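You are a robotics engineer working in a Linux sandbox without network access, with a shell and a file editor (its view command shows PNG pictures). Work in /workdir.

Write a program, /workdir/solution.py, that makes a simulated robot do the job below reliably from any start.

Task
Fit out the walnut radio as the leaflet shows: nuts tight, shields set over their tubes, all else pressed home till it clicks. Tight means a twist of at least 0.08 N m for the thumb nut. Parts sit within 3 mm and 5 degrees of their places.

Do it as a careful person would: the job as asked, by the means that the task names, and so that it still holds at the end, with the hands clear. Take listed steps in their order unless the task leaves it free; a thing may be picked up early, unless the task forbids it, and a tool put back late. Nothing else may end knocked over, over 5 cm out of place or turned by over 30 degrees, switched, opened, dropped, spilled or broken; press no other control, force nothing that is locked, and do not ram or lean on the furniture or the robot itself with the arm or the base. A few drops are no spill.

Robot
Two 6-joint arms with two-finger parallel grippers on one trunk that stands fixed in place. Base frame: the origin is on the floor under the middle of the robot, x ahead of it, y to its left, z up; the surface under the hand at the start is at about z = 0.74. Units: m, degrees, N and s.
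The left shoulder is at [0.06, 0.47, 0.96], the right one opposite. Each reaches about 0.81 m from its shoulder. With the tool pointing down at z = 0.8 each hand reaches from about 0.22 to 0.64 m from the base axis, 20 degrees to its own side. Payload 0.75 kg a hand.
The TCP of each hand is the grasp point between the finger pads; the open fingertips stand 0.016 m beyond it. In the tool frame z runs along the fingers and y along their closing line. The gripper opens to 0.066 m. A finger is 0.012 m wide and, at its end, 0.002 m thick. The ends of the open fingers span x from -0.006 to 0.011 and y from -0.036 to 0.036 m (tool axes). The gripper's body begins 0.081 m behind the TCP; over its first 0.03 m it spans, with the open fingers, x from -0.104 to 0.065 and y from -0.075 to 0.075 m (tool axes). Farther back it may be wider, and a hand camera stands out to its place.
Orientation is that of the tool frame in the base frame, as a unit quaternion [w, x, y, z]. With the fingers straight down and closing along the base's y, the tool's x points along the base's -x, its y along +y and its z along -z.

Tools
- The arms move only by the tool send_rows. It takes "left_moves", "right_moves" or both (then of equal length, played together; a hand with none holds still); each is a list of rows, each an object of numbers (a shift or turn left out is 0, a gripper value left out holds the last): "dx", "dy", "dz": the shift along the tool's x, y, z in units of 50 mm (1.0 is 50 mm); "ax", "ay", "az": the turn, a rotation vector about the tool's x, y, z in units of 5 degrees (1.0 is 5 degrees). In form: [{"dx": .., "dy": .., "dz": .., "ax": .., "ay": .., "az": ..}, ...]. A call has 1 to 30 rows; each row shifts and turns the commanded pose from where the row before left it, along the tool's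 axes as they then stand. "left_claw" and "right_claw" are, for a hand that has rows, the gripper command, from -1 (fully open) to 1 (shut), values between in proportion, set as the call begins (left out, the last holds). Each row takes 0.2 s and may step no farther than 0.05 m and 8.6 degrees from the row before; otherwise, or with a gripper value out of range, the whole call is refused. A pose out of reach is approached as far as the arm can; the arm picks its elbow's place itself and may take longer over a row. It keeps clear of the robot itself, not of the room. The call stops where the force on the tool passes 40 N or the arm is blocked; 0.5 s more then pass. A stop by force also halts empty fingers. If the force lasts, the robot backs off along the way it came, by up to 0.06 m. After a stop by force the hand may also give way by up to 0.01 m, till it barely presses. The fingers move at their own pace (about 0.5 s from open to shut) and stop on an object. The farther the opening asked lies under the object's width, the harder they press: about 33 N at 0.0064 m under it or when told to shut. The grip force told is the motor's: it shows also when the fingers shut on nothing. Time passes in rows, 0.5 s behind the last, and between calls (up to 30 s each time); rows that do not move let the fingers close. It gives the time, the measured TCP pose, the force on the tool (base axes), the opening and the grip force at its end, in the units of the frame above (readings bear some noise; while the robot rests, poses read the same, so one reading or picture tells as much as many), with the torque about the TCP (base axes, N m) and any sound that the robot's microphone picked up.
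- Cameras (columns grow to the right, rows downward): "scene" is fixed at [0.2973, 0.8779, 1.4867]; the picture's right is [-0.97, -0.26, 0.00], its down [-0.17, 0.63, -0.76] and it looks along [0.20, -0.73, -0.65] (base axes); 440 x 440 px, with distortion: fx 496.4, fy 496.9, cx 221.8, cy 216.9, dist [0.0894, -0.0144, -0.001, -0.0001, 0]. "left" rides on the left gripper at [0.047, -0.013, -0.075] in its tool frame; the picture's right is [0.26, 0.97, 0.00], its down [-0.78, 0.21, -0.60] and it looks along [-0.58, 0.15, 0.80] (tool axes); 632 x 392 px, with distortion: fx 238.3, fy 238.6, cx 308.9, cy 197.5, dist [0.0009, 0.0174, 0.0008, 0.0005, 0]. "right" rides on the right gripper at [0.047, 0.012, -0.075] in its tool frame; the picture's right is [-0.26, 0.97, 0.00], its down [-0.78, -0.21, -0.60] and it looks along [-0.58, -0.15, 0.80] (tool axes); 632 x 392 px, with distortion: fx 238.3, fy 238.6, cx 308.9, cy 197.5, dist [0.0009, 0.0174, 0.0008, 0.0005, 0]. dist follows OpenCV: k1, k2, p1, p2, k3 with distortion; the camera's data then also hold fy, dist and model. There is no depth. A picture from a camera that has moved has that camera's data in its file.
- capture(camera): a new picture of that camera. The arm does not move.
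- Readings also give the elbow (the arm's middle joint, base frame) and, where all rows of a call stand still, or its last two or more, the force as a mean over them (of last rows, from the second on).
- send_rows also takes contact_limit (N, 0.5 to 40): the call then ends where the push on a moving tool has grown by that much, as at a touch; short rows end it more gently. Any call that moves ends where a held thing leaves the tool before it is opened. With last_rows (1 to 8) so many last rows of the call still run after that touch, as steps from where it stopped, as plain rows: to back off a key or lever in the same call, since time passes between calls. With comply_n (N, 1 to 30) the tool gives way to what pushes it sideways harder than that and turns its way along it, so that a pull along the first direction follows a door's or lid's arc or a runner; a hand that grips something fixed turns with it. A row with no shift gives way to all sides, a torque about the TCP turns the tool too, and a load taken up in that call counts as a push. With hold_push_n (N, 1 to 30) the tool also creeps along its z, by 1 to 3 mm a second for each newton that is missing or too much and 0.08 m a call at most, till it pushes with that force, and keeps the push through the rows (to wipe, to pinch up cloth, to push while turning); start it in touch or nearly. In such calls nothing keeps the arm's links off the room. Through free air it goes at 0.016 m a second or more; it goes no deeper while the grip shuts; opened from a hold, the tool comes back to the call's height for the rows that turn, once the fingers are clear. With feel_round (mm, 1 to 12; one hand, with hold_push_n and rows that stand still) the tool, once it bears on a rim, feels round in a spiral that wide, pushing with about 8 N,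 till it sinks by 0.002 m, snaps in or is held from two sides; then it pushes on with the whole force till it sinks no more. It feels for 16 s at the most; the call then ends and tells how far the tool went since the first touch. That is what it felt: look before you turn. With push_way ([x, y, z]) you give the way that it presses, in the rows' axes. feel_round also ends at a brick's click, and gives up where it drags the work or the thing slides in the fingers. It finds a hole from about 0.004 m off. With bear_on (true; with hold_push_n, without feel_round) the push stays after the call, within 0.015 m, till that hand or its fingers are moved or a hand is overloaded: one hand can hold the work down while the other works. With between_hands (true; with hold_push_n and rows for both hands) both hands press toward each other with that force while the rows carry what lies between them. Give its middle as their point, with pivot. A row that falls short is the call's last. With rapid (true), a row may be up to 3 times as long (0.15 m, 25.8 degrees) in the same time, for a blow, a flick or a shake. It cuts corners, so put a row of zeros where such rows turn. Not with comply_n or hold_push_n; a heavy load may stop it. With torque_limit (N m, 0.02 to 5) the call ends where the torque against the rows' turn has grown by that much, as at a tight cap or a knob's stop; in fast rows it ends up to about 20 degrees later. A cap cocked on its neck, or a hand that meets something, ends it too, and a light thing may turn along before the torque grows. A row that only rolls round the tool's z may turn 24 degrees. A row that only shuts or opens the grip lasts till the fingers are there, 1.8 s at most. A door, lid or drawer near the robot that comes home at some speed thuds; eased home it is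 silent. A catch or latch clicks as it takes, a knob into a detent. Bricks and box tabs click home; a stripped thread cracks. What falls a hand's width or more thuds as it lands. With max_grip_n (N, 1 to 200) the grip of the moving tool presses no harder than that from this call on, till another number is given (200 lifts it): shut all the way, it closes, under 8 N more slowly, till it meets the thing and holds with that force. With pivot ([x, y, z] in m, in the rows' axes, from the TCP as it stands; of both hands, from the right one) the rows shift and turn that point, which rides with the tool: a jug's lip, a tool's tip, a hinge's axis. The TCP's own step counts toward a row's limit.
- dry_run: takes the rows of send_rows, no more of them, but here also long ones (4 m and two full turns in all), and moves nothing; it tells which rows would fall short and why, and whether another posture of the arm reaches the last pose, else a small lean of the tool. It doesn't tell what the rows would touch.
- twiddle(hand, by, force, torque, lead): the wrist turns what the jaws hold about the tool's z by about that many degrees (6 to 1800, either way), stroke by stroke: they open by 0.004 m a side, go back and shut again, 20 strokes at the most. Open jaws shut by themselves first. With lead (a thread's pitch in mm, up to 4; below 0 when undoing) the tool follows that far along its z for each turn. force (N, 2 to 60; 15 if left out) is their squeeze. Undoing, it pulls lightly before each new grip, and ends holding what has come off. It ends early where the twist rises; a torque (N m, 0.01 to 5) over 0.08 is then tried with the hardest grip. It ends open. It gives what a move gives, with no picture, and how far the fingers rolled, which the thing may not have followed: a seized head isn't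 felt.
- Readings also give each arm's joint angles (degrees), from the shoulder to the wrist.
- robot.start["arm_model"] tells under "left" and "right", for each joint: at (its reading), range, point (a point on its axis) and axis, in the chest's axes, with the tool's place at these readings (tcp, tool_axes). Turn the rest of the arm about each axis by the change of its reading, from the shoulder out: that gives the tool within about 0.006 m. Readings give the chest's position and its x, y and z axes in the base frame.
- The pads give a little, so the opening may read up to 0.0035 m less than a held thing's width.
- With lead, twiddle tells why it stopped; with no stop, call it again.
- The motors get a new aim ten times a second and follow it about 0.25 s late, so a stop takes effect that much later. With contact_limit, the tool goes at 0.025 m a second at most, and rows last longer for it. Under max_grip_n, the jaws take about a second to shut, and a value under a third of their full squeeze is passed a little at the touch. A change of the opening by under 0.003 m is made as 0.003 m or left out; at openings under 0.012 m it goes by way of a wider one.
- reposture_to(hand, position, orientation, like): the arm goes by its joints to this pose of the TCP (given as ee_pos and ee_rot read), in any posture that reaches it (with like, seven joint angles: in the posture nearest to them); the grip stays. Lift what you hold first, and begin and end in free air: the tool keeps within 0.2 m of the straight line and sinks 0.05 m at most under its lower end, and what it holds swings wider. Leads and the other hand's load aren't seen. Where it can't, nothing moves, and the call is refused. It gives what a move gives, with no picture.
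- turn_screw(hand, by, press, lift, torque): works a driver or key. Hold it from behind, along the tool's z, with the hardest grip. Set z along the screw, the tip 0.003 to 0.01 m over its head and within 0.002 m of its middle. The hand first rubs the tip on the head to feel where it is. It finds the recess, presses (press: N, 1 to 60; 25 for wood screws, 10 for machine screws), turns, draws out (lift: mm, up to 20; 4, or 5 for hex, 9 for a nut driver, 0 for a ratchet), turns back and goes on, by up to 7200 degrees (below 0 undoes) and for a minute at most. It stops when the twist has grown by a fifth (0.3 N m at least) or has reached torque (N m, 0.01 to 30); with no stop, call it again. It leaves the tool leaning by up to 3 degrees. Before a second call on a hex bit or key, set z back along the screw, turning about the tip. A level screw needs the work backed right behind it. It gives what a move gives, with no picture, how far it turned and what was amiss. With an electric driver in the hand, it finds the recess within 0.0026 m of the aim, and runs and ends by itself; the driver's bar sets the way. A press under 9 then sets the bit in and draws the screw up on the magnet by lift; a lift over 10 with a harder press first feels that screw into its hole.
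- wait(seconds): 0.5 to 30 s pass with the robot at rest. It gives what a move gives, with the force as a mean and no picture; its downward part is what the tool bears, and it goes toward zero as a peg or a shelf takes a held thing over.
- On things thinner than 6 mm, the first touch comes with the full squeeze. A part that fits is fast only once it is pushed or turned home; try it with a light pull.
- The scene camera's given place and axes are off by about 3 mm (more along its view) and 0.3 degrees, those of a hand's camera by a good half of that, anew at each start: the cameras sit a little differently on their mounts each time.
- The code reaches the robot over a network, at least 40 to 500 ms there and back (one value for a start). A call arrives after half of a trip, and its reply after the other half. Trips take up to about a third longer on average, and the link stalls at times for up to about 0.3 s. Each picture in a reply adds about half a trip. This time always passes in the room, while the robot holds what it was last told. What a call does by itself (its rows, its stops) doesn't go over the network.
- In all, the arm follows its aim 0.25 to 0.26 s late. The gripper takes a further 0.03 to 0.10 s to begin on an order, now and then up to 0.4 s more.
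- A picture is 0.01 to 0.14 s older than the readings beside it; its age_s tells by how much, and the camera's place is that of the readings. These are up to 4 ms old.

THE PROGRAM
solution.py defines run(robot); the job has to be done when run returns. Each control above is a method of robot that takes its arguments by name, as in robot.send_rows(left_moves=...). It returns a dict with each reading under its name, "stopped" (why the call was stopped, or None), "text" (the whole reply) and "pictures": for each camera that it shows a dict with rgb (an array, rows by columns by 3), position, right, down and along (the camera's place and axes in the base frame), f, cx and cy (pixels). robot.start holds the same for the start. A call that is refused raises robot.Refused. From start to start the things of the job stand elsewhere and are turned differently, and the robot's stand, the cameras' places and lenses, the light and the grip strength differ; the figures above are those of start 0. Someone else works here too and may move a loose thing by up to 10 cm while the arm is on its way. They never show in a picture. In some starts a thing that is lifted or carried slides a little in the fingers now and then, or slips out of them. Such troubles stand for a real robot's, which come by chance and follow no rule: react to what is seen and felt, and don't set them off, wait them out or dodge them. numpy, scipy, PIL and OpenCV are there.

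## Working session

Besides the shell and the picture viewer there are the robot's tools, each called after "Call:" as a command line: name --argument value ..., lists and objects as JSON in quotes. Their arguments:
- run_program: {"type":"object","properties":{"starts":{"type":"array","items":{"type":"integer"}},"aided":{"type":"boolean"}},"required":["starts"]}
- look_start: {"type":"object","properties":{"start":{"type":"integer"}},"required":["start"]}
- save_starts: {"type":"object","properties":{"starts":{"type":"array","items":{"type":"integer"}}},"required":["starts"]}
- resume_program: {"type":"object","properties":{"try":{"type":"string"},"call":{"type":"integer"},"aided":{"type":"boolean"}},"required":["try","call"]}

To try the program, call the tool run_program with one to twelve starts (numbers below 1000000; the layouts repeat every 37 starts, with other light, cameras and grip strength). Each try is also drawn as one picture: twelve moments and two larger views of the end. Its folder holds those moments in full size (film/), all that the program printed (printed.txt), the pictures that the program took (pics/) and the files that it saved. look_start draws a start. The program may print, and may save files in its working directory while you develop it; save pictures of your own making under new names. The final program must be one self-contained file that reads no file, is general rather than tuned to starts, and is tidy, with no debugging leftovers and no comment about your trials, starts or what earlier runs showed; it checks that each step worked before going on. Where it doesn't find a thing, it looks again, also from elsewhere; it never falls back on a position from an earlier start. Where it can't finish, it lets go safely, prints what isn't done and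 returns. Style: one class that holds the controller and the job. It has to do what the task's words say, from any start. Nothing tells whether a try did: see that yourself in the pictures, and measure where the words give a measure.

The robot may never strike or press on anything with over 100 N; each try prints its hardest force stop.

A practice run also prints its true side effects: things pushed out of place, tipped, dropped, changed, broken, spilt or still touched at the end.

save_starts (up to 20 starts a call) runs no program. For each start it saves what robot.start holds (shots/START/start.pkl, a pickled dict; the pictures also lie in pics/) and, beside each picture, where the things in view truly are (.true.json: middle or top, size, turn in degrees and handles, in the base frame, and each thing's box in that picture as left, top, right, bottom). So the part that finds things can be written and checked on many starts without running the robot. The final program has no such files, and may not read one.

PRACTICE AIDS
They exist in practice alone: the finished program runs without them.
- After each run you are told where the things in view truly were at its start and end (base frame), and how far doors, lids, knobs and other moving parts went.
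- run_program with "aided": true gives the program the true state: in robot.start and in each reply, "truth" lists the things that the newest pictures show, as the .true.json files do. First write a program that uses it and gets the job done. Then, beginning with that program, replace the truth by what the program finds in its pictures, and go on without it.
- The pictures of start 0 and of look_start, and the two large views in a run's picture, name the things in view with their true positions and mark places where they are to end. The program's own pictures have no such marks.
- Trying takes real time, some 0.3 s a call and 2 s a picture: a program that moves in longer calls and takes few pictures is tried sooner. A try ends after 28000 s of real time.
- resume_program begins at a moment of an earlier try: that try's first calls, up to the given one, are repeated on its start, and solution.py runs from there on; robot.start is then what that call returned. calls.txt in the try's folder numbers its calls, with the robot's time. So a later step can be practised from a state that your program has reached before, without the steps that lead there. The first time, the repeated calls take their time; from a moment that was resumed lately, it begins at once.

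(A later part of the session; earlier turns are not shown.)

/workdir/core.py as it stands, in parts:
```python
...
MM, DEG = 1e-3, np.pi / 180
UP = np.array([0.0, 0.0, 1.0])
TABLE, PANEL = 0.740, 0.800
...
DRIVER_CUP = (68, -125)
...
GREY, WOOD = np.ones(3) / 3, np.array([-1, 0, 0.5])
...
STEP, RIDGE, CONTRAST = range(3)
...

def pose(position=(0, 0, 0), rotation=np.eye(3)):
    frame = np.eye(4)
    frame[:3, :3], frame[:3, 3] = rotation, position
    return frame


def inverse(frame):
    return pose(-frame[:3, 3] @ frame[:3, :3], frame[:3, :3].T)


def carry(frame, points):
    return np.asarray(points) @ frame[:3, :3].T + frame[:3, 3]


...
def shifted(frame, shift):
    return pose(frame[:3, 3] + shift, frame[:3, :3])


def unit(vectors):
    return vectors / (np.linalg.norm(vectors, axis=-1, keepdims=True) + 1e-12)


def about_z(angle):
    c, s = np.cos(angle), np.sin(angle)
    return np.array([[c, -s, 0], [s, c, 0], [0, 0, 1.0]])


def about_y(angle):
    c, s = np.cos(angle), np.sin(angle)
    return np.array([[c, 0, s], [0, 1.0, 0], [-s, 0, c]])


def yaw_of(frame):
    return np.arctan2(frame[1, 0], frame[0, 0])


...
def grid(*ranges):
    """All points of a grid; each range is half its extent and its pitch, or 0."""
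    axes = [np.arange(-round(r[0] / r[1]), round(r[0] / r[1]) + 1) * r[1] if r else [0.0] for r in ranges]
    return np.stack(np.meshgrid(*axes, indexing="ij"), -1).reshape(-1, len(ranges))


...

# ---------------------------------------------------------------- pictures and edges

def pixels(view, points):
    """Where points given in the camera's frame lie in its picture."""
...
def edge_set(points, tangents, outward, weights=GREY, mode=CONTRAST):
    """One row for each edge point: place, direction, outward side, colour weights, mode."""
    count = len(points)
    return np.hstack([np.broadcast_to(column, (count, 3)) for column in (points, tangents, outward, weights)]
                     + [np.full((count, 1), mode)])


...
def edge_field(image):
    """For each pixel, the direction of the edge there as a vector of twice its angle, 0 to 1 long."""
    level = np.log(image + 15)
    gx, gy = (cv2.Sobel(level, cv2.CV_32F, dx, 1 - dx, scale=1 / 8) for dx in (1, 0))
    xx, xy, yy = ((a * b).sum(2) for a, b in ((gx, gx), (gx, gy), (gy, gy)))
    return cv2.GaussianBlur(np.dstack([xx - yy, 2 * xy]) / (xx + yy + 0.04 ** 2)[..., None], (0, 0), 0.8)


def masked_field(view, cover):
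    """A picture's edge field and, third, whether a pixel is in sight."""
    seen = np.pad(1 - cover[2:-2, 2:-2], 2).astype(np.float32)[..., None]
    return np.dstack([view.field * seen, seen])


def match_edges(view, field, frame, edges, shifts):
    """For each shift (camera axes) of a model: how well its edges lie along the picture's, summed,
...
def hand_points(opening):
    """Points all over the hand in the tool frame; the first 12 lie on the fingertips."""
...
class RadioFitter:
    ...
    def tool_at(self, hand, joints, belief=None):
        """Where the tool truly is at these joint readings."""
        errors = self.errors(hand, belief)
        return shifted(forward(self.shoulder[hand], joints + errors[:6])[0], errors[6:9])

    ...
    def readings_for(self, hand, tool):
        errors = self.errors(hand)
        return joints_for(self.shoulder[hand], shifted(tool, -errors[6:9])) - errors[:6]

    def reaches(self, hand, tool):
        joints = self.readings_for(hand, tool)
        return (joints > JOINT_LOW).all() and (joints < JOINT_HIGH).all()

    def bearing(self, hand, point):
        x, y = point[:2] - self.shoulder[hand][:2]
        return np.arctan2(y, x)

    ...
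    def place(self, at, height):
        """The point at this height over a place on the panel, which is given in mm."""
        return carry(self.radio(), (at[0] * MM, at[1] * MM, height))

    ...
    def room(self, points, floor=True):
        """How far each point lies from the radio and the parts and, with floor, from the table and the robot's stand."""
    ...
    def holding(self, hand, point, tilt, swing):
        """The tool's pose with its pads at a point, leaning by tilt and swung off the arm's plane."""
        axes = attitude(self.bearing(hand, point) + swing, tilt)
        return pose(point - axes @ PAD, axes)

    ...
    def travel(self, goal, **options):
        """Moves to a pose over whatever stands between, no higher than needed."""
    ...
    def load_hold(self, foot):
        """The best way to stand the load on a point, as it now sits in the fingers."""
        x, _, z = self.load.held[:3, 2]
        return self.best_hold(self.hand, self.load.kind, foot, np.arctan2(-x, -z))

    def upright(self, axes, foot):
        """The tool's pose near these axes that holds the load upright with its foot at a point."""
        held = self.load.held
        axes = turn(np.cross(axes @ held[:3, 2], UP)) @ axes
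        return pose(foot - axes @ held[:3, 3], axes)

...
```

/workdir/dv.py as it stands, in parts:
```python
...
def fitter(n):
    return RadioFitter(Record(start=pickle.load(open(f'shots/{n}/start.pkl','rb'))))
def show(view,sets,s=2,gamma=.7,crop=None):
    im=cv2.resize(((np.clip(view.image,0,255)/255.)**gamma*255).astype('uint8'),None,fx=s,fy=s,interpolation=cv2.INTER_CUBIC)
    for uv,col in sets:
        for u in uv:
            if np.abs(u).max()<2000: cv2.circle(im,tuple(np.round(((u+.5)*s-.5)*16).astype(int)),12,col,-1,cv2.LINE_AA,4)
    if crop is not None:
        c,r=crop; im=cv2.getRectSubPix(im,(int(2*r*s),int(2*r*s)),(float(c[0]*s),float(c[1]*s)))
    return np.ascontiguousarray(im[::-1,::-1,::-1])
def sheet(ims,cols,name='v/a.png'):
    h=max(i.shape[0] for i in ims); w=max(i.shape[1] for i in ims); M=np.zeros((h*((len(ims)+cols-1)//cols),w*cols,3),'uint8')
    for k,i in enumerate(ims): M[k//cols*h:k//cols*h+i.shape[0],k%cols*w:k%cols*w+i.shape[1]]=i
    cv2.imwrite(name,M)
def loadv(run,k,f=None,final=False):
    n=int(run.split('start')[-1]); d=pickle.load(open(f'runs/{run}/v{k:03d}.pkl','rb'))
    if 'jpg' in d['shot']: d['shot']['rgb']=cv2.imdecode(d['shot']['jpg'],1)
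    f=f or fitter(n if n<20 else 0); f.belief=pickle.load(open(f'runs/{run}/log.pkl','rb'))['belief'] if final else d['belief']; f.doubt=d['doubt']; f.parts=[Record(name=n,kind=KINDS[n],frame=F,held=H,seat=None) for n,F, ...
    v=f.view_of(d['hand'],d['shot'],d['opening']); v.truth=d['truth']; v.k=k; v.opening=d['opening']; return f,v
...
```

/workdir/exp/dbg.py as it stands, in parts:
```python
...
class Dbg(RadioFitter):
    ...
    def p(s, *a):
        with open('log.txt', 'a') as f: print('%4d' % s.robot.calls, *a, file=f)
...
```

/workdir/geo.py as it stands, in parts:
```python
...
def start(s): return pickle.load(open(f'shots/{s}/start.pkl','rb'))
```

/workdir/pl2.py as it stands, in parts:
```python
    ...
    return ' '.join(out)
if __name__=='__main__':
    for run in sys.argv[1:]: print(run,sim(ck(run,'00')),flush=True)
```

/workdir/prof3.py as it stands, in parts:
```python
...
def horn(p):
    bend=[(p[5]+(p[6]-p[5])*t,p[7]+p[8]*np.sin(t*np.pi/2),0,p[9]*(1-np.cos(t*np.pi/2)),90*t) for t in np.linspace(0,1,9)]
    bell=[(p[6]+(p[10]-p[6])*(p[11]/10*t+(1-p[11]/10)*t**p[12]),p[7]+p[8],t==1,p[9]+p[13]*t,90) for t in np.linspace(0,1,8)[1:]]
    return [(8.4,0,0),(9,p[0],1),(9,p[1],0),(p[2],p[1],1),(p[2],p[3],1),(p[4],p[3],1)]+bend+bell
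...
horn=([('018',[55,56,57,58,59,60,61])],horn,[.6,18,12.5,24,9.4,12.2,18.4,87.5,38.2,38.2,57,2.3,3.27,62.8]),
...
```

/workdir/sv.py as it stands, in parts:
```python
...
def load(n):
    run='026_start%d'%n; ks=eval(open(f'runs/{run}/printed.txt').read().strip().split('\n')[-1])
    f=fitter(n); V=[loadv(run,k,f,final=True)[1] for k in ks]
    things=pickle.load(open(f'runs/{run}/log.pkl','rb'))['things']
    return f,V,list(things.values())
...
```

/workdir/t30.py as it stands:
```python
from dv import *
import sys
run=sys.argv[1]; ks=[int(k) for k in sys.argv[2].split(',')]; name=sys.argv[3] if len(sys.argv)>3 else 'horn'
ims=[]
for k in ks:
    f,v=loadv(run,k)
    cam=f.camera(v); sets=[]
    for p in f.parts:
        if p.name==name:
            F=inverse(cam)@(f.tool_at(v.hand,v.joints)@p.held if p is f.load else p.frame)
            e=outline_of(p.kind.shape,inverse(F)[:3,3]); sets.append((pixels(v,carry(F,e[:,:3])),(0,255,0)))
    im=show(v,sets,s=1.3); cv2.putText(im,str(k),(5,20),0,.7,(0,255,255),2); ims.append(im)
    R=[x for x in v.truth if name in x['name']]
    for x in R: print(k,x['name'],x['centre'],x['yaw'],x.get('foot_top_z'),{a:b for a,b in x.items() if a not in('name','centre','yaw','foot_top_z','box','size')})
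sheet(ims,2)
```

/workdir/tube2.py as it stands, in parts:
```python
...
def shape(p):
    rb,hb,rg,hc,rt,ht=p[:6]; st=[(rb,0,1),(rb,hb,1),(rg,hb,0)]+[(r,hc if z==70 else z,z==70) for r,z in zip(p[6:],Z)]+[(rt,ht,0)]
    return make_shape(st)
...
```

View /workdir/v/a.png

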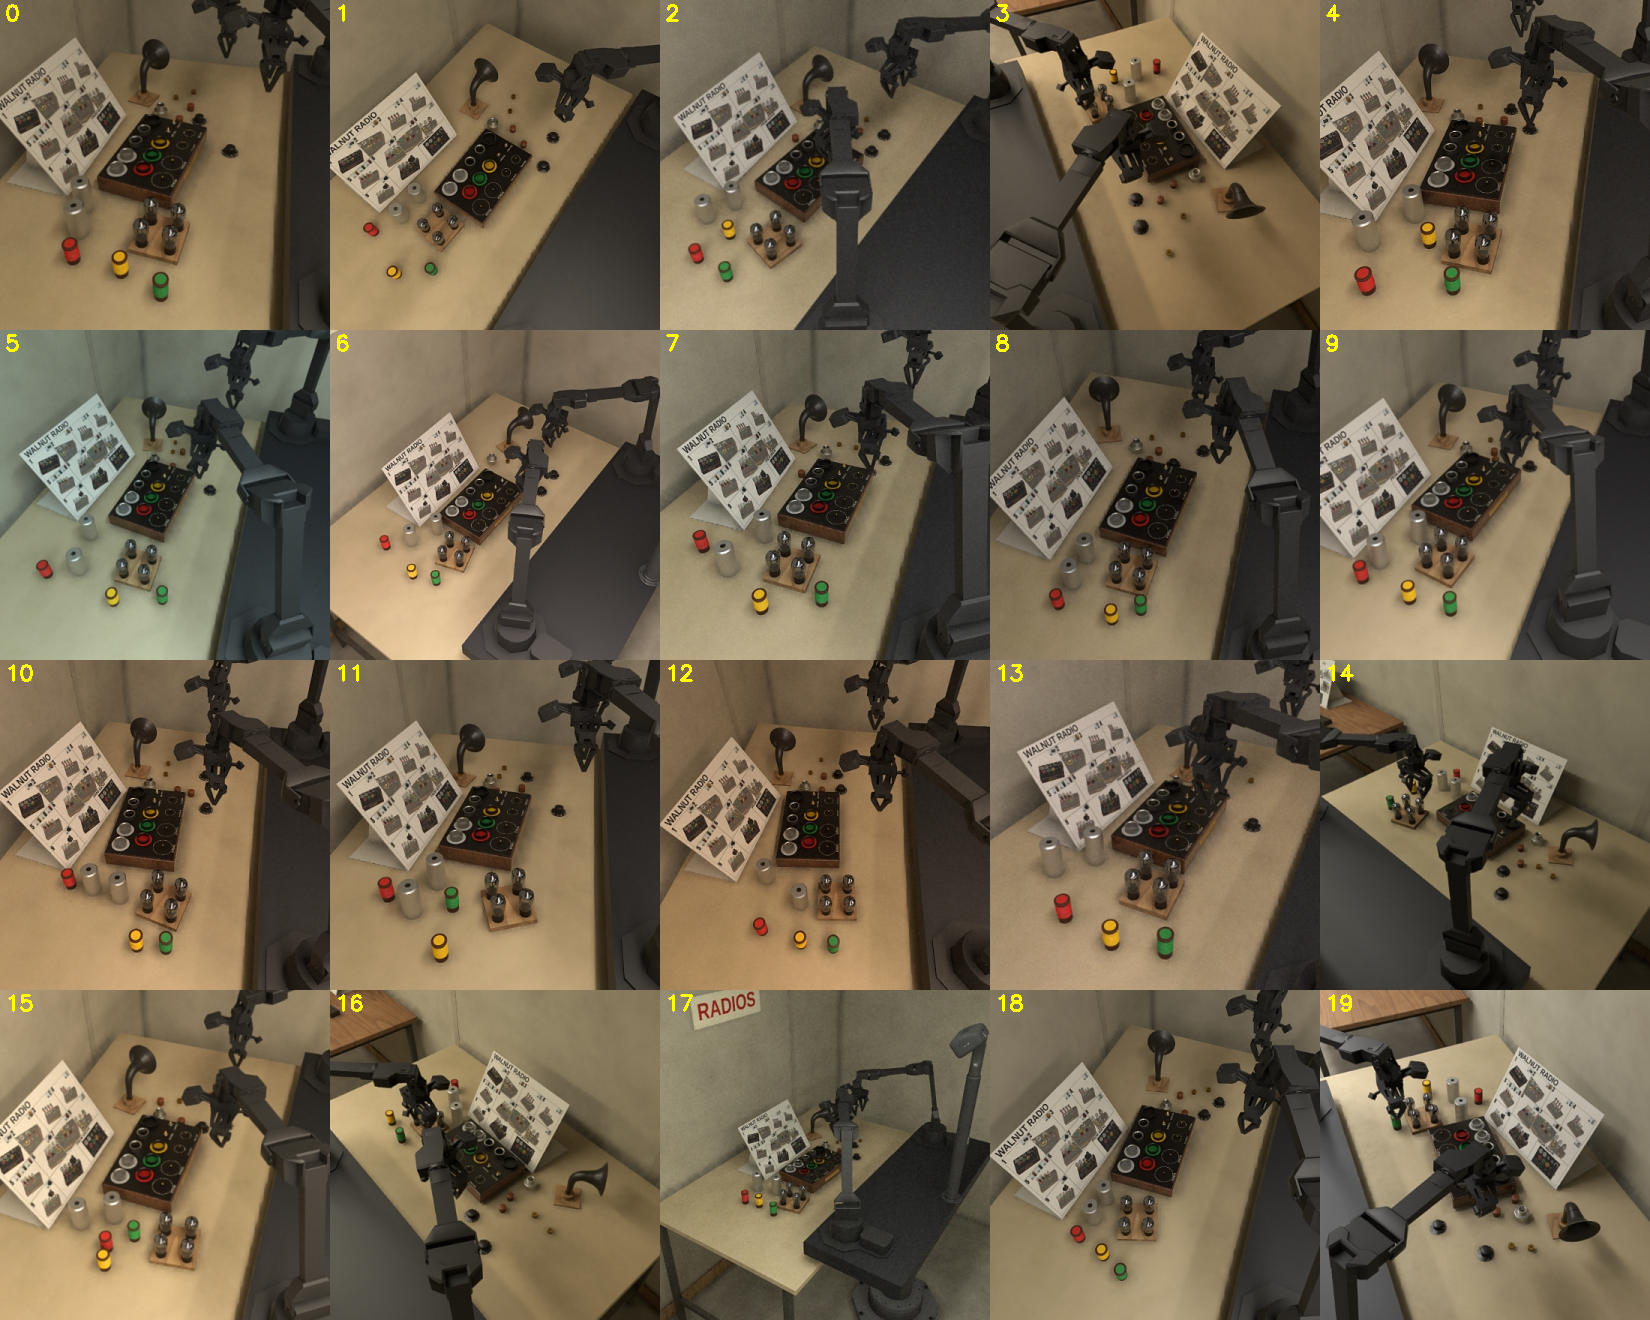

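```bash
cd /workdir && cat > t31.py <<'E'
from dv import *
from scipy.optimize import least_squares
def scene(n):
    st=pickle.load(open(f'shots/{n}/start.pkl','rb')); shot=st['pictures']['scene']
    axes=Rotation.from_matrix(np.array([shot["right"], shot["down"], shot["along"]]).T).as_matrix()
    v=Record(image=cv2.GaussianBlur(shot["rgb"].astype(np.float32), (0, 0), 0.6),focal=np.array([shot["f"], shot["fy"]]), centre=np.array([shot["cx"], shot["cy"]]),dist=np.array(shot["dist"]))
    v.to_camera=inverse(pose(shot['position'],axes)); v.field=edge_field(v.image); return v
if __name__=='__main__':
    # corners read off the contact sheet (330 px): bottom-left, bottom-right, top-right, top-left as seen from the robot
    C={19:[(1484-1320,1120-990),(1563-1320,1189-990),(1605-1320,1115-990),(1518-1320,1047-990)],
       3:[(1165-990,100),(1230-990,171),(1281-990,106),(1203-990,32)],
       5:[(75,521-330),(136,457-330),(97,393-330),(19,457-330)],
       7:[(742-660,529-330),(795-660,456-330),(752-660,391-330),(678-660,447-330)],
       13:[(1075-990,849-660),(1155-990,786-660),(1115-990,701-660),(1017-990,739-660)]}
    ims=[]
    for n,c in C.items():
        v=scene(n); uv=(np.array(c)+.5)*440/330-.5
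        def corners(p):
            x,y,yaw,W,H,lean=p; F=pose((x,y,TABLE),about_z(yaw)@about_y(lean))
            return carry(v.to_camera@F,[(0,W/2,0),(0,-W/2,0),(0,-W/2,H),(0,W/2,H)])
        r=least_squares(lambda p:(pixels(v,corners(p))-uv).ravel(),[.7,0,0,.35,.27,.4])
        print(n,r.x[:2],np.degrees(r.x[2]).round(1),r.x[3:5],np.degrees(r.x[5]).round(1),np.abs(r.fun).max().round(1))
E
python3 t31.py
```

```text
19 [0.7303 0.0362] 13.3 [0.419  0.2988] 27.2 2.1
3 [0.7241 0.0104] 7.3 [0.4173 0.3021] 27.4 2.9
5 [0.7273 0.0196] -7.5 [0.4226 0.2999] 29.3 2.1
7 [0.706  0.0221] 4.3 [0.4325 0.3014] 29.5 1.4
13 [0.7197 0.0511] -5.8 [0.3874 0.3163] 28.9 2.7
```

```bash
cd /workdir && cat > t32.py <<'E'
from t31 import *
W,H,LEAN=.42,.297,29*DEG
def model():
    c=np.array([(0,W/2,0),(0,-W/2,0),(0,-W/2,H),(0,W/2,H)])@about_y(LEAN).T+(0,0,.002); mid=c.mean(0)
    return np.vstack([edge_set(np.linspace(a,b,30),unit(b-a),unit((a+b)/2-mid),GREY,STEP) for a,b in zip(c,np.roll(c,1,0))])
def find(v):
    E=model(); field=masked_field(v,np.zeros(v.image.shape[:2],np.uint8)); sh=grid((.15,.004),(.2,.004),0); best=(-1,)
    for yaw in grid((36*DEG,2*DEG))[:,0]:
        F=pose((.72,.03,TABLE),about_z(yaw)); a,b=match_edges(v,field,v.to_camera@F,E,sh@v.to_camera[:3,:3].T); s=a/(b+15)
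        if s.max()>best[0]: best=(s.max(),shifted(F,sh[s.argmax()]),yaw)
    return best
if __name__=='__main__':
  ims=[]
  for n in range(20):
    v=scene(n); t=time.time(); s,F,yaw=find(v); print(n,'%.2f'%s,F[:2,3],round(yaw/DEG),'%.1fs'%(time.time()-t))
    im=show(v,[(pixels(v,carry(v.to_camera@F,model()[:,:3])),(255,0,0))],s=.75)[::-1,::-1]; ims.append(im)
  sheet(ims,5)
E
python3 t32.py
```

```text
0 0.61 [0.748 0.038] -4 5.1s
1 0.65 [0.724 0.15 ] -4 5.1s
2 0.64 [0.704 0.046] 4 5.1s
3 0.67 [0.724 0.026] 6 5.2s
4 0.54 [0.7   0.106] 0 5.0s
5 0.66 [0.736 0.01 ] -8 5.7s
6 0.63 [0.704 0.074] 0 5.2s
7 0.54 [0.712 0.026] 2 5.3s
8 0.62 [0.704 0.102] -6 5.6s
9 0.62 [0.704 0.202] -4 5.9s
10 0.63 [0.732 0.066] -6 5.9s
11 0.63 [0.712 0.042] -6 6.0s
12 0.70 [0.736 0.094] -6 5.7s
13 0.58 [0.732 0.038] -2 6.2s
14 0.56 [ 0.752 -0.014] 0 6.0s
15 0.59 [0.736 0.154] -2 5.7s
16 0.68 [0.684 0.158] -2 5.0s
17 0.69 [0.684 0.058] 2 5.3s
18 0.62 [0.716 0.186] -6 5.6s
19 0.65 [0.724 0.046] 12 5.4s
```

```bash
cd /workdir && cat ckl.py; cat > t33.py <<'E'
from dv import *
from ckl import ck
for run,k,leaf in (('039_start43',211,(.704,.074,0)),('039_start7',207,(.712,.026,2)),('039_start45',188,(.704,.102,-6))):
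    f,v=loadv(run,k); f.joints[v.hand]=v.joints; f.state=dict(f.state); f.state[v.hand+'_gripper_width']=v.opening
    L=pose((leaf[0],leaf[1],TABLE),about_z(leaf[2]*DEG)@about_y(29*DEG))
    got=[]
    f.drive=lambda way,**k: got.append(way)
    kind=f.load.kind; hold=f.load_hold(f.place(DRIVER_CUP,kind.home)); f.travel(f.upright(hold.axes,f.place(DRIVER_CUP,kind.above+.03)))
    print(run,len(got[0]))
    for i,q in enumerate(got[0]):
        T=f.tool_at(v.hand,q); P=carry(T@f.load.held,kind.shape.rims[:,:3]); l=carry(inverse(L),P)
        d=np.linalg.norm(np.c_[l[:,0],np.maximum(np.abs(l[:,1])-.21,0),np.maximum(l[:,2]-.297,0)],axis=1).min()
        Hn=T@f.load.held
        if i%2==0: print(i,(Hn[:3,3]*1e3).round(),'lean',np.degrees(Hn[:2,2]).round(),'yaw %.0f'%np.degrees(yaw_of(Hn)),'leaf %.0f room %.0f'%(d*1e3,f.room(P).min()*1e3),np.degrees(q).round())
E
python3 t33.py; grep -n "" runs/039_start43/calls.txt | sed -n 793,797p | cut -c1-200
```

```text
from dv import *
def ck(run,name):
    n,d=pickle.load(open(f'runs/{run}/ck_{name}.pkl','rb')); f=fitter(0); f.__dict__.update(d)
    for p in f.parts: p.kind=KINDS[p.name]
    return f
039_start43 33
0 [ 646. -330.  809.] lean [-1. -1.] yaw -104 leaf 203 room 68 [ 30.  54.  61. -61.  68. 110.]
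2 [ 646. -330.  859.] lean [-1. -1.] yaw -104 leaf 214 room 119 [ 30.  49.  60. -59.  71. 105.]
4 [ 646. -330.  910.] lean [-1. -1.] yaw -104 leaf 227 room 170 [ 30.  45.  57. -58.  75.  99.]
6 [ 629. -313.  885.] lean [12. -2.] yaw -96 leaf 214 room 144 [ 30.  45.  58. -49.  72.  85.]
8 [ 612. -294.  866.] lean [22. -2.] yaw -87 leaf 202 room 122 [ 30.  44.  59. -40.  70.  71.]
10 [ 596. -273.  851.] lean [29. -0.] yaw -77 leaf 187 room 106 [ 29.  44.  60. -30.  67.  57.]
12 [ 582. -250.  841.] lean [34.  3.] yaw -67 leaf 164 room 96 [ 29.  43.  61. -21.  64.  44.]
14 [ 570. -227.  835.] lean [37.  6.] yaw -56 leaf 124 room 90 [ 29.  43.  62. -12.  62.  30.]
16 [ 560. -203.  834.] lean [37.  9.] yaw -45 leaf 73 room 88 [29. 42. 63. -3. 59. 16.]
18 [ 554. -179.  836.] lean [36. 12.] yaw -32 leaf 43 room 71 [29. 42. 64.  6. 57.  2.]
20 [ 550. -156.  841.] lean [32. 13.] yaw -19 leaf 58 room 55 [ 28.  41.  65.  15.  54. -11.]
22 [ 550. -134.  850.] lean [28. 13.] yaw -7 leaf 82 room 42 [ 28.  41.  66.  24.  52. -25.]
24 [ 553. -113.  862.] lean [22. 11.] yaw 4 leaf 99 room 32 [ 28.  40.  67.  33.  49. -39.]
26 [559. -95. 876.] lean [15.  8.] yaw 11 leaf 110 room 29 [ 28.  40.  68.  42.  47. -53.]
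28 [568. -80. 892.] lean [8. 4.] yaw 17 leaf 123 room 44 [ 27.  39.  69.  51.  44. -66.]
30 [580. -68. 910.] lean [ 0. -0.] yaw 20 leaf 138 room 46 [ 27.  39.  70.  60.  41. -80.]
32 [580. -68. 876.] lean [ 0. -0.] yaw 20 leaf 121 room 29 [ 27.  42.  72.  65.  39. -86.]
039_start7 33
0 [ 732. -265.  806.] lean [-0. -3.] yaw -101 leaf 76 room 66 [ 27.  58.  57. -72.  39.  89.]
2 [ 732. -265.  858.] lean [-0. -3.] yaw -101 leaf 87 room 118 [ 27.  52.  56. -65.  42.  80.]
4 [ 732. -265.  910.] lean [-0. -3.] yaw -101 leaf 102 room 170 [ 27.  49.  53. -58.  45.  71.]
6 [ 708. -260.  889.] lean [8. 1.] yaw -96 leaf 105 room 148 [ 27.  47.  56. -47.  45.  57.]
8 [ 683. -252.  871.] lean [15.  4.] yaw -89 leaf 109 room 129 [ 27.  46.  59. -37.  46.  44.]
10 [ 658. -242.  857.] lean [20.  7.] yaw -82 leaf 114 room 114 [ 27.  44.  62. -27.  46.  30.]
12 [ 633. -229.  847.] lean [24. 10.] yaw -73 leaf 121 room 103 [ 27.  42.  65. -17.  46.  16.]
14 [ 608. -215.  841.] lean [26. 13.] yaw -64 leaf 93 room 96 [27. 41. 68. -7. 47.  3.]
16 [ 585. -200.  838.] lean [27. 16.] yaw -56 leaf 74 room 84 [ 27.  39.  71.   3.  47. -11.]
18 [ 564. -183.  839.] lean [25. 17.] yaw -47 leaf 78 room 61 [ 27.  38.  74.  13.  47. -24.]
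20 [ 545. -166.  843.] lean [23. 17.] yaw -38 leaf 97 room 48 [ 27.  36.  76.  23.  47. -38.]
22 [ 529. -148.  851.] lean [20. 16.] yaw -30 leaf 120 room 41 [ 27.  35.  79.  34.  48. -52.]
24 [ 516. -131.  862.] lean [16. 14.] yaw -22 leaf 146 room 26 [ 27.  33.  82.  44.  48. -65.]
26 [ 506. -116.  876.] lean [11. 10.] yaw -16 leaf 172 room 28 [ 27.  32.  85.  54.  48. -79.]
28 [ 500. -102.  892.] lean [6. 5.] yaw -10 leaf 197 room 44 [ 27.  30.  88.  64.  49. -93.]
30 [498. -90. 910.] lean [ 0. -0.] yaw -7 leaf 220 room 46 [  27.   28.   91.   74.   49. -106.]
32 [498. -90. 876.] lean [ 0. -0.] yaw -7 leaf 203 room 29 [  27.   32.   92.   79.   48. -113.]
039_start45 12
0 [ 738. -277.  805.] lean [ 1. -2.] yaw -65 leaf 153 room 65 [ 24.  57.  56. -60.  34.  82.]
2 [ 738. -277.  860.] lean [ 1. -2.] yaw -65 leaf 152 room 120 [ 24.  52.  54. -53.  37.  73.]
4 [ 695. -219.  864.] lean [ 1. -1.] yaw -61 leaf 108 room 124 [ 31.  47.  62. -58.  38.  79.]
6 [ 647. -169.  868.] lean [ 1. -1.] yaw -57 leaf 100 room 98 [ 37.  43.  70. -62.  38.  85.]
8 [ 594. -127.  872.] lean [ 1. -0.] yaw -52 leaf 114 room 50 [ 44.  38.  78. -66.  39.  91.]
10 [538. -93. 876.] lean [ 0. -0.] yaw -47 leaf 149 room 29 [ 50.  34.  86. -70.  39.  97.]
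793:793 1792.8 s capture
794:794 1800.4 s send_rows
795:795 1802.4 s send_rows
796:796 1802.5 s capture
797:797 1805.2 s send_rows
```

```bash
cd /workdir && cat > t34.py <<'E'
from dv import *
f,v=loadv('039_start45',195); horn=[p for p in f.parts if p.name=='horn'][0]
pt=carry(horn.frame,horn.kind.grip*UP); print(pt, np.degrees(f.bearing('right',pt)))
for sw in range(-60,90,10):
    T=f.holding('right',pt,35*DEG,sw*DEG); print(sw,np.degrees(f.readings_for('right',T)).round(1), f.reaches('right',T), '%.0f'%(f.room(carry(T,hand_points(.02))[12:]).min()*1e3))
E
python3 t34.py; grep -h "STROKE" runs/03[679]_*/log.txt | cut -c1-80 | awk '{print int($3), $4,$5,$6,$7,$8}' | sort -n | awk '$1>20||$1<-20' | tr '\n' ';'; python3 t30.py 039_start45 195,198,199,196
```

```text
[ 0.5379 -0.0925  0.8638] 38.304631789767335
-60 [ 48.8  49.   55.  -34.3  64.9  82.7] True -1
-50 [ 47.9  44.5  63.6 -34.3  55.5  75.9] True -1
-40 [ 46.6  41.   70.3 -33.   46.8  67.4] True -1
-30 [ 44.9  38.2  75.4 -29.8  38.9  56.4] True -1
-20 [ 42.9  36.3  79.1 -23.5  32.2  42. ] True -1
-10 [ 40.6  35.1  81.3 -12.9  27.5  23.1] True -1
0 [38.2 34.7 82.   1.5 25.7  0.4] True -1
10 [ 35.8  35.1  81.3  15.9  27.4 -22.3] True -4
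20 [ 33.5  36.2  79.1  26.6  32.1 -41.3] True -8
30 [ 31.5  38.2  75.5  33.   38.7 -55.8] True -17
40 [ 29.8  40.9  70.5  36.2  46.6 -66.8] True -18
50 [ 28.5  44.4  63.8  37.5  55.3 -75.4] True -31
60 [ 27.6  48.9  55.2  37.6  64.7 -82.3] True -39
70 [ 27.1  54.9  43.8  37.1  75.2 -87.7] True -27
80 [ 26.9  64.8  24.3  36.6  88.9 -90.4] True -33
22 [55. 20. 42.3]  ;23 [50. 25. 48.8]  ;30 [45. 30. 60.5]  ;36 [55. 15. 45.]  ;37 [45. 20. 57.2]  ;37 [45. 20. 57.4]  ;41 [40. 25. 66.4]  ;41 [50. 10. 51.6]  ;44 [40. 25. 69.5]  ;53 [45. 5. 58.2]  ;61 [ 55. -30. 31.2] ;63 [ 55. -30. 33.9] ;76 [ 35. -10. 66.3] ;76 [ 45. -25. 51.5] ;76 [ 50. -35. 41.6] ;82 [ 45. -25. 57.1] ;85 [ 50. -40. 45.] ;86 [ 35. -15. 71.] ;91 [ 40. -35. 56.5] ;93 [ 45. -40. 53.7] ;94 [ 50. -45. 49.9] ;99 [ 50. -40. 45.] ;99 [ 50. -40. 45.] ;99 [ 50. -40. 45.] ;109 [ 50. -40. 45.] ;114 [ 50. -40. 40.] ;125 [ 50. -50. 50.] ;131 [ 55. -35. 35.] ;133 [ 40. -55. 70.] ;134 [ 55. -35. 35.] ;136 [ 40. -55. 70.] ;146 [ 50. -50. 55.] ;148 [ 45. -55. 60.] ;150 [ 40. -50. 70.] ;150 [ 45. -55. 60.] ;164 [ 45. -55. 60.] ;167 [ 30. -75. 85.] ;167 [ 30. -80. 85.] ;167 [ 50. -45. 45.] ;178 [ 40. -65. 70.] ;179 [ 45. -65. 70.] ;183 [ 50. -40. 45.] ;183 [ 50. -40. 45.] ;186 [ 50. -40. 45.] ;187 [ 50. -50. 50.] ;192 [ 50. -40. 45.] ;192 [ 50. -50. 50.] ;193 [ 50. -40. 40.] ;197 [ 45. -50. 55.] ;198 [ 35. -60. 80.] ;198 [ 35. -60. 80.] ;199 [ 35. -60. 80.] ;199 [ 35. -60. 80.] ;200 [ 45. -55. 65.] ;200 [ 55. -35. 35.] ;203 [ 45. -60. 70.] ;206 [ 55. -35. 35.] ;223 [ 35. -60. 80.] ;232 [ 50. -50. 50.] ;245 [ 30. -85. 85.] ;250 [ 30. -80. 85.] ;251 [ 50. -50. 55.] ;255 [ 30. -80. 85.] ;259 [ 40. -55. 70.] ;259 [ 40. -55. 70.] ;262 [ 45. -55. 60.] ;265 [ 45. -55. 60.] ;268 [ 50. -40. 45.] ;270 [ 50. -40. 45.] ;282 [ 50. -50. 50.]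 ;195 horn driver [0.543, -0.091, 0.823] -88.0 [0.8, 0.846] {'tilt': 0}
199 horn driver [0.543, -0.091, 0.824] -94.0 [0.801, 0.848] {'tilt': 0}
```

View /workdir/v/a.png

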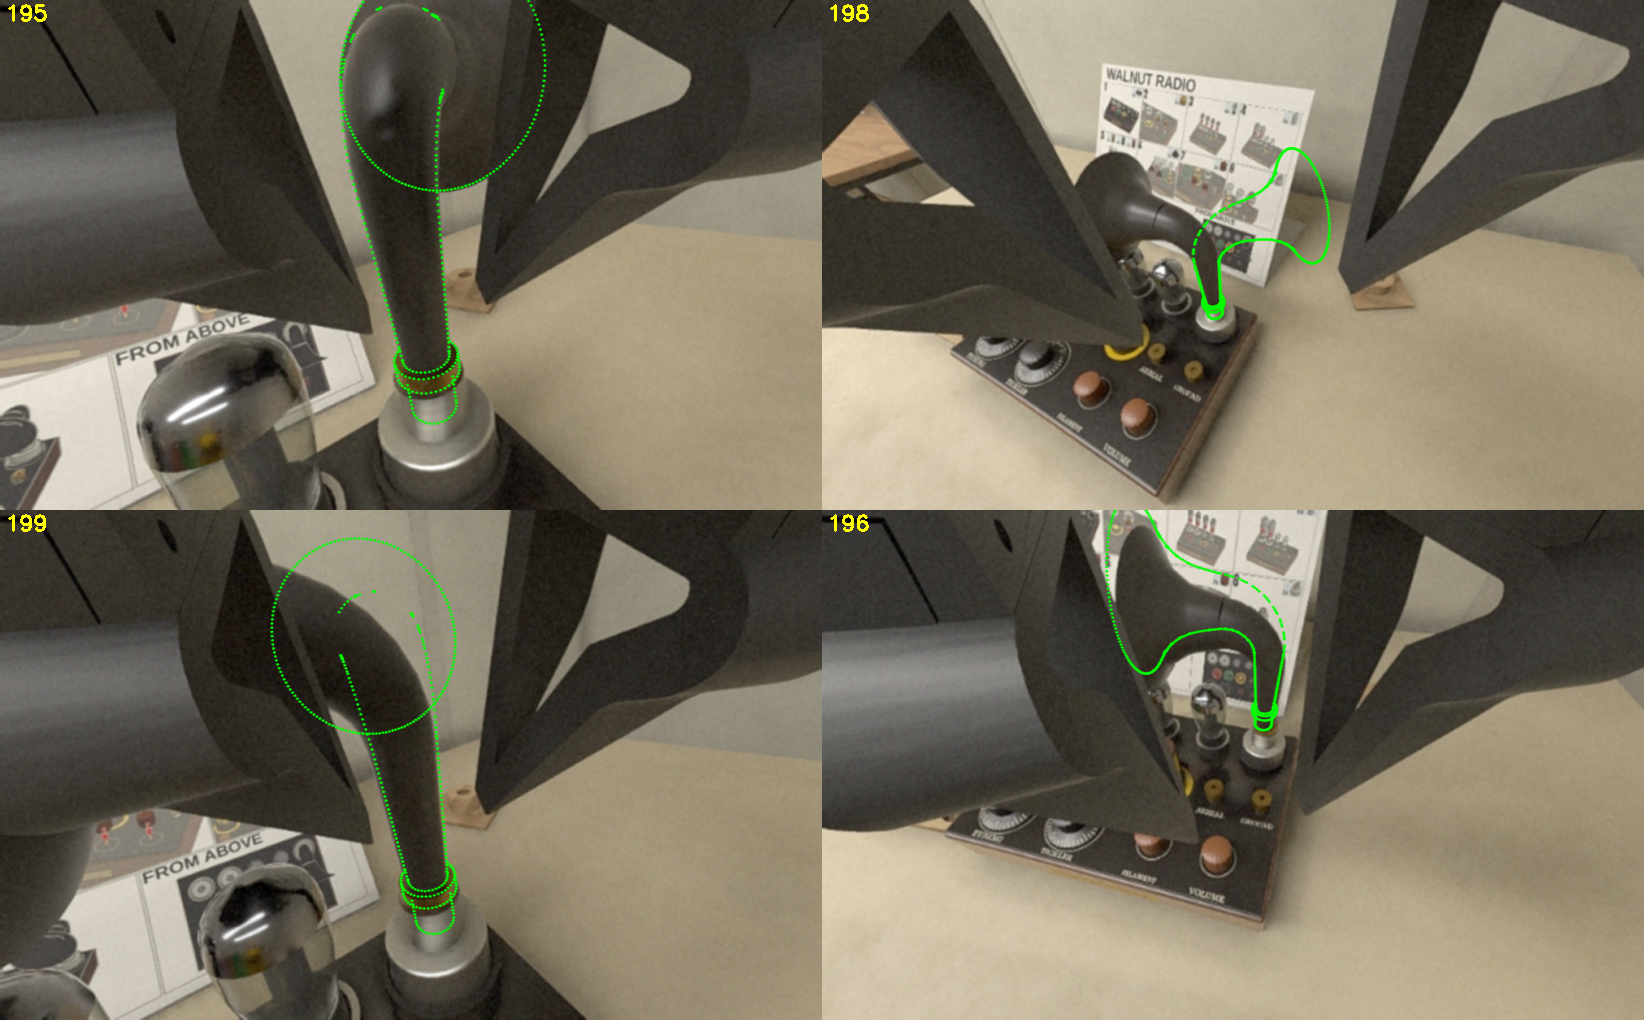

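```bash
cd /workdir && for s in 2 46 48 49; do echo == $s; awk '/STEP 16/{f=1} f' runs/039_start$s/log.txt | awk '/STROKE/{f=1} f' | grep -E "STROKE|pushed|heard|TRUE|>> st" | cut -c1-120; done
```

```text
== 2
 830 STROKE 250.2086364299515 [ 30. -80.  85.]
 838  pushed 1.5 [ 2.9  0.1 29.8 -0.9  0.1] F[-8 -5  2] T-0.10 w19.5 g32
 839  pushed 2 [ 3.3  0.3 29.7 -1.1  0.1] F[-9 -5  3] T-0.09 w19.5 g32
 843 STROKE 86.00296919782417 [ 35. -15.  71.]
 851  pushed 1.5 [ 2.2 -0.3 29.6 -0.7 -0.2] F[-5 -2  1] T-0.11 w19.6 g32
 852  pushed 2 [ 2.4 -0.1 29.5 -0.7 -0.2] F[-2  0  4] T0.05 w19.6 g32
 856 STROKE -1.0441957108404438 [35. 75. 74.]
 864  pushed 1.5 [ 2.6  0.8 29.8 -0.2 -0.2] F[7 3 4] T0.17 w19.5 g32
 865  pushed 8 [ 2.5  1.3 29.4  0.1 -0.6] F[ 0 -1 15] T0.02 w19.5 g32
 866  pushed 14 [ 2.9  1.3 29.1  0.1 -0.6] F[ 1 -1 20] T0.22 w19.5 g32
 867 >> heard: snap
 867  pushed 20 [ 2.5  0.6 27.8  0.1 -0.4] F[-1 -2 26] T0.14 w19.5 g32
 868  pushed 3.0 [ 2.3  0.7 28.1  0.3 -0.6] F[ 0  0 10] T0.16 w19.5 g32
 869  pushed 2 [ 2.2  0.6 28.1  0.3 -0.6] F[-6 -5  8] T-0.03 w19.5 g32
== 46
 724 STROKE 179.05050996702798 [ 45. -65.  70.]
 732  pushed 1.5 [ 1.   0.4 31.6 -0.1 -1. ] F[-6 -3  2] T-0.13 w19.3 g33
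 733  pushed 2 [ 1.1  0.4 31.6 -0.1 -0.8] F[-6 -3  3] T-0.12 w19.3 g33
 737 STROKE 44.52705696134865 [40.  25.  69.5]
 747  pushed 1.5 [ 1.2  0.8 32.  -0.3 -0.1] F[-7 -2  3] T-0.09 w19.3 g33
 748  pushed 2 [ 1.6  0.9 31.9 -0.4 -0.1] F[-9 -5  3] T-0.11 w19.3 g33
 752 STROKE -2.178418470815953 [45.  50.  47.8]
 761  pushed 1.5 [ 1.2  0.5 30.8  0.1  0.2] F[7 2 3] T0.20 w19.3 g33
 762  pushed 8 [ 1.3  0.9 30.3  0.5 -0.1] F[-8 -8 14] T-0.05 w19.3 g33
 763  pushed 14 [ 1.3  0.7 30.4  0.2  0. ] F[ 2  1 14] T0.17 w19.3 g33
 764 >> heard: snap
 764  pushed 20 [ 1.2  0.5 29.1  0.3 -0. ] F[-2 -2 23] T0.06 w19.3 g33
 765  pushed 3.0 [ 0.7  0.4 29.4  0.3  0. ] F[-8 -6  9] T-0.13 w19.3 g33
 766  pushed 2 [ 0.6  0.3 29.5  0.3  0. ] F[-6 -4  6] T-0.17 w19.3 g33
== 48
 708 STROKE 262.7653171680906 [ 45. -55.  60.]
 719 >> heard: pop
 719  pushed 1.5 [ 0.5 -1.2 29.  -0.  -0.5] F[-11  -4   0] T-0.13 w23.8 g33
 720  pushed 2 [ 0.5 -1.4 28.9 -0.1 -0.4] F[5 2 3] T0.08 w23.8 g33
 721 >> heard: snap
 724 STROKE 148.6816467208657 [ 45. -55.  60.]
 734  pushed 1.5 [ 1.3 -1.1 30.1 -1.1 -0. ] F[-10  -4   3] T-0.11 w19.4 g33
 735  pushed 2 [ 1.3 -1.1 29.7 -1.3 -0.1] F[ 0 -1  6] T0.00 w19.4 g33
 739 STROKE 37.18852019808037 [45.  20.  57.2]
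 747  pushed 1.5 [ 0.5 -1.  30.1 -0.2  0.2] F[-11  -5   2] T-0.18 w19.7 g33
 748  pushed 2 [ 0.4 -1.  30.1 -0.2  0.2] F[-11  -4   4] T-0.11 w19.7 g33
 752 STROKE -0.7807051110885476 [50.  45.  44.2]
 760  pushed 1.5 [ 0.9 -0.3 30.1 -0.  -0.2] F[6 1 2] T0.16 w19.7 g33
 761  pushed 8 [ 0.7  0.  30.   0.  -0.6] F[ 1 -1 13] T0.09 w19.7 g33
 762  pushed 14 [ 0.7  0.1 29.8  0.2 -0.7] F[-5 -3 18] T-0.08 w19.7 g33
 763  pushed 20 [ 0.5  0.1 28.9  0.4 -0.6] F[-8 -4 23] T-0.19 w19.4 g33
 764 >> heard: snap
 764  pushed 26 [ 0.3 -0.1 27.5  0.5 -0.6] F[ 0 -3 34] T0.06 w19.4 g33
 765  pushed 3.0 [-0.  -0.  27.8  0.5 -0.7] F[-9 -5 10] T-0.15 w19.4 g33
 766  pushed 2 [-0.  -0.  27.8  0.5 -0.7] F[-10  -6   8] T-0.17 w19.4 g33
== 49
 762 STROKE 268.906920669615 [ 50. -40.  45.]
 771  pushed 1.5 [ 0.9  0.9 30.8 -0.5 -0. ] F[-8 -3  4] T-0.16 w19.4 g33
 772  pushed 2 [ 0.8  0.9 30.7 -0.6 -0. ] F[-4 -1  4] T-0.04 w19.4 g33
 776 STROKE 183.37704703211526 [ 50. -40.  45.]
 783 >> heard: pop
 784  pushed 1.5 [ 0.2 -0.  30.8  0.2 -0.3] F[-8 -3  3] T-0.15 w19.4 g33
 785  pushed 2 [ 0.2 -0.1 30.8  0.2 -0.3] F[-8 -3  4] T-0.13 w19.4 g33
 786 >> heard: snap
 789 STROKE 99.05902146877162 [ 50. -40.  45.]
 798  pushed 1.5 [ 0.8 -0.7 29.9 -0.2  0.5] F[-9 -3  4] T-0.18 w19.3 g32
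 799  pushed 2 [ 0.9 -0.6 29.8 -0.1  0.4] F[-9 -3  6] T-0.11 w19.3 g34
 803 STROKE 7.296551833643972 [60.  35.  42.3]
 811  pushed 1.5 [ 0.4  0.2 30.4 -0.3 -0.5] F[-8 -3  3] T-0.16 w19.3 g34
 812  pushed 8 [ 1.   0.5 29.8 -0.4 -0.8] F[-7 -4 14] T-0.01 w19.3 g33
 813  pushed 14 [ 1.3  0.8 29.6 -0.2 -0.9] F[-8 -4 17] T-0.12 w19.3 g33
 814  pushed 20 [ 1.   0.7 29.6 -0.2 -0.9] F[ 6  3 18] T-0.05 w19.3 g32
 815 >> heard: snap
 815  pushed 26 [ 0.6  0.3 28.6 -0.2 -0.8] F[10  4 24] T0.20 w19.3 g33
 816  pushed 3.0 [ 0.5  0.8 28.8 -0.3 -1.3] F[-1 -1  8] T0.16 w19.3 g33
 817  pushed 2 [ 0.5  0.8 28.8 -0.3 -1.3] F[ 1 -1  7] T0.14 w19.3 g33
```

```bash
cd /workdir && for s in 38 43; do grep -B14 -A12 "slid v17[46] knob" runs/039_start$s/log.txt | grep -v "   dq" | cut -c1-170; echo; done; python3 t30.py 039_start38 173,174 knob >/dev/null; cp v/a.png v/b.png; python3 t30.py 039_start43 175,176 knob > /dev/null; python3 -c "
import cv2,numpy as np
a,b=cv2.imread('v/b.png'),cv2.imread('v/a.png'); M=np.vstack([a,b]); t=[M[y+170:y+510,x+250:x+650] for y in (0,510) for x in (0,822)]; cv2.imwrite('v/a.png',cv2.resize(np.vstack([np.hstack(t[:2]),np.hstack(t[2:])]),None,fx=1.5,fy=1.5))"
```

```text
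 637  v171 knob HELD w0.91 sc0.46 sh0.85 d[-0.1 -0.1  0. ] lean[-0. -0.] | w0.91 sc0.47 sh0.88 d[-0.1 -0.1 -0. ] lean[0.1 0.1]
 637  panel v171 True 0.71 n94 tool shift [-0.1 -0.2  0. ]
 639  v172 knob HELD w0.93 sc0.51 sh0.83 d[-0.1 -0.1  0.1] lean[-0.3 -0.3] | w0.95 sc0.51 sh0.83 d[-0.2 -0.1  0.5] lean[-0.2 -1. ]
 639  panel v172 True 0.75 n91 tool shift [-0.4 -0.1  0. ]
 641  v173 knob HELD w0.94 sc0.51 sh0.81 d[-0. -0.  0.] lean[-0.1 -0.3] | w0.94 sc0.51 sh0.80 d[-0.2 -0.1  0.3] lean[ 0.  -0.7]
 641  panel v173 True 0.74 n86 tool shift [-0.   0.1  0. ]
 643  settled in 2 [-0.4 -1.   0. ] [0.3 0.1 0.2]
 644  pushed 0.1 [ 2.1  1.8 13.1 -0.5 -0.3] F[ 1  1 12] T0.02 w24.8 g33
 645  pushed 0.1 [ 2.5  2.2 13.  -0.8 -1. ] F[-3 -3  8] T0.00 w24.8 g33
 645 LOWER knob [0. 0.] False
 645 ## miss knob
 647  v174 knob HELD w0.76 sc0.37 sh0.76 d[-0.2 -0.1 -0. ] lean[0.2 0.2] | w1.03 sc0.58 sh0.75 d[ 2.2  2.5 -4.2] lean[-19.  -16.7]
 647 ## slid v174 knob 3,5,-26
 647  panel v174 True 0.73 n81 tool shift [ 0.1  0.  -0. ]
 647  settled in 0
 647 ## TROUBLE 647 knob: it is out of reach
 648  anchor [-0.1  0.2  0.1] [0 0 0 0 0 0]
 648 ## set down knob
 650  v175 knob HELD w1.01 sc0.56 sh0.70 d[ 0.8  0.3 -0. ] lean[-0.4 -0.3] | w1.06 sc0.56 sh0.75 d[ 1.3  0.7 -6.4] lean[-1.6 -1.4]
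 652  pushed 0.5 [-100.4 -272.7  -59.1   -0.5   -0.2] F[-2  0 15] T0.07 w24.8 g33
 653  pushed 2 [-100.5 -272.7  -59.2   -0.5   -0.2] F[-1  0 11] T0.03 w24.8 g33
 657  panel v176 True 0.88 n285 tool shift [1.1 0.5 0.1]
 682  search knob 0.46(0.324,-0.356) 0.21(0.543,0.247) 0.13(0.738,-0.245)
 682  search driver 0.30(0.606,-0.185) 0.20(0.768,0.277) 0.17(0.489,0.193) 0.15(0.765,0.136) 0.14(0.522,0.193) 0.14(0.582,-0.131)
 682  search horn 0.37(0.726,-0.209) 0.13(0.408,-0.137)

 670  v172 knob HELD w1.21 sc0.65 sh1.00 d[ 0.1 -0.1  0.4] lean[1.1 0.4] | w1.21 sc0.65 sh1.00 d[ 0.2 -0.1  0.3] lean[1.  0.5]
 672  v173 knob HELD w0.61 sc0.37 sh0.58 d[-0.1  0.   0.2] lean[-0.2 -0.1] | w0.77 sc0.40 sh0.83 d[-0.6 -0.4  1.4] lean[-0.2  0.1]
 672  panel v173 True 0.67 n83 tool shift [-0.9  0.   0.1]
 674  v174 knob HELD w0.73 sc0.40 sh0.71 d[-0.  0. -0.] lean[ 0.  -0.2] | w0.74 sc0.40 sh0.69 d[-0.1  0.   0.1] lean[-0.4 -0.5]
 674  panel v174 True 0.66 n75 tool shift [-0.1 -0.2  0. ]
 676  v175 knob HELD w0.70 sc0.39 sh0.67 d[ 0.  -0.1 -0.1] lean[-0.  -0.2] | w0.73 sc0.41 sh0.70 d[ 0.1  0.1 -0.4] lean[-0.  -0.5]
 676  panel v175 True 0.70 n76 tool shift [0.  0.1 0. ]
 677  settled in 1 [-0.2 -0.5 -1.8]
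 678  pushed 0.1 [ 0.6  1.1 12.4 -0.4 -0.4] F[ 2  3 13] T0.03 w24.8 g33
 679  pushed 0.1 [ 0.4  1.2 12.2 -0.5 -0.4] F[-8 -7  8] T0.00 w24.8 g33
 679 LOWER knob [0. 0.] False
 679 ## miss knob
 681  v176 knob HELD w0.65 sc0.37 sh0.59 d[-0.3 -0.1  0. ] lean[-0.1 -0.1] | w0.92 sc0.53 sh0.72 d[ 1.5  1.8 -4.2] lean[-16.  -13.8]
 681 ## slid v176 knob 3,5,-21
 681  panel v176 True 0.65 n72 tool shift [-0.  0.  0.]
 681  settled in 0
 681 ## TROUBLE 681 knob: it is out of reach
 682  anchor [ 0.   0.3 -0.7] [0 0 0 0 0 0]
 682 ## set down knob
 684  v177 knob HELD w0.97 sc0.54 sh0.68 d[ 0.2  0.  -0. ] lean[-0.4 -0.4] | w1.10 sc0.59 sh0.86 d[-0.5 -1.1  3.7] lean[18.2 14.1]
 684 ## slid v177 knob -5,-2,24
 686  pushed 0.5 [-126.2 -173.5  -60.     0.3    0.3] F[-2 -1 12] T-0.01 w24.8 g33
 687  pushed 2 [-126.1 -173.4  -60.     0.3    0.3] F[-1 -1  9] T-0.03 w24.8 g34
 691  panel v178 True 0.83 n253 tool shift [-0.5  1.5  0. ]
 716  search knob 0.43(0.327,-0.233) 0.20(0.504,0.286)
 716  search horn 0.22(0.651,-0.329)
```

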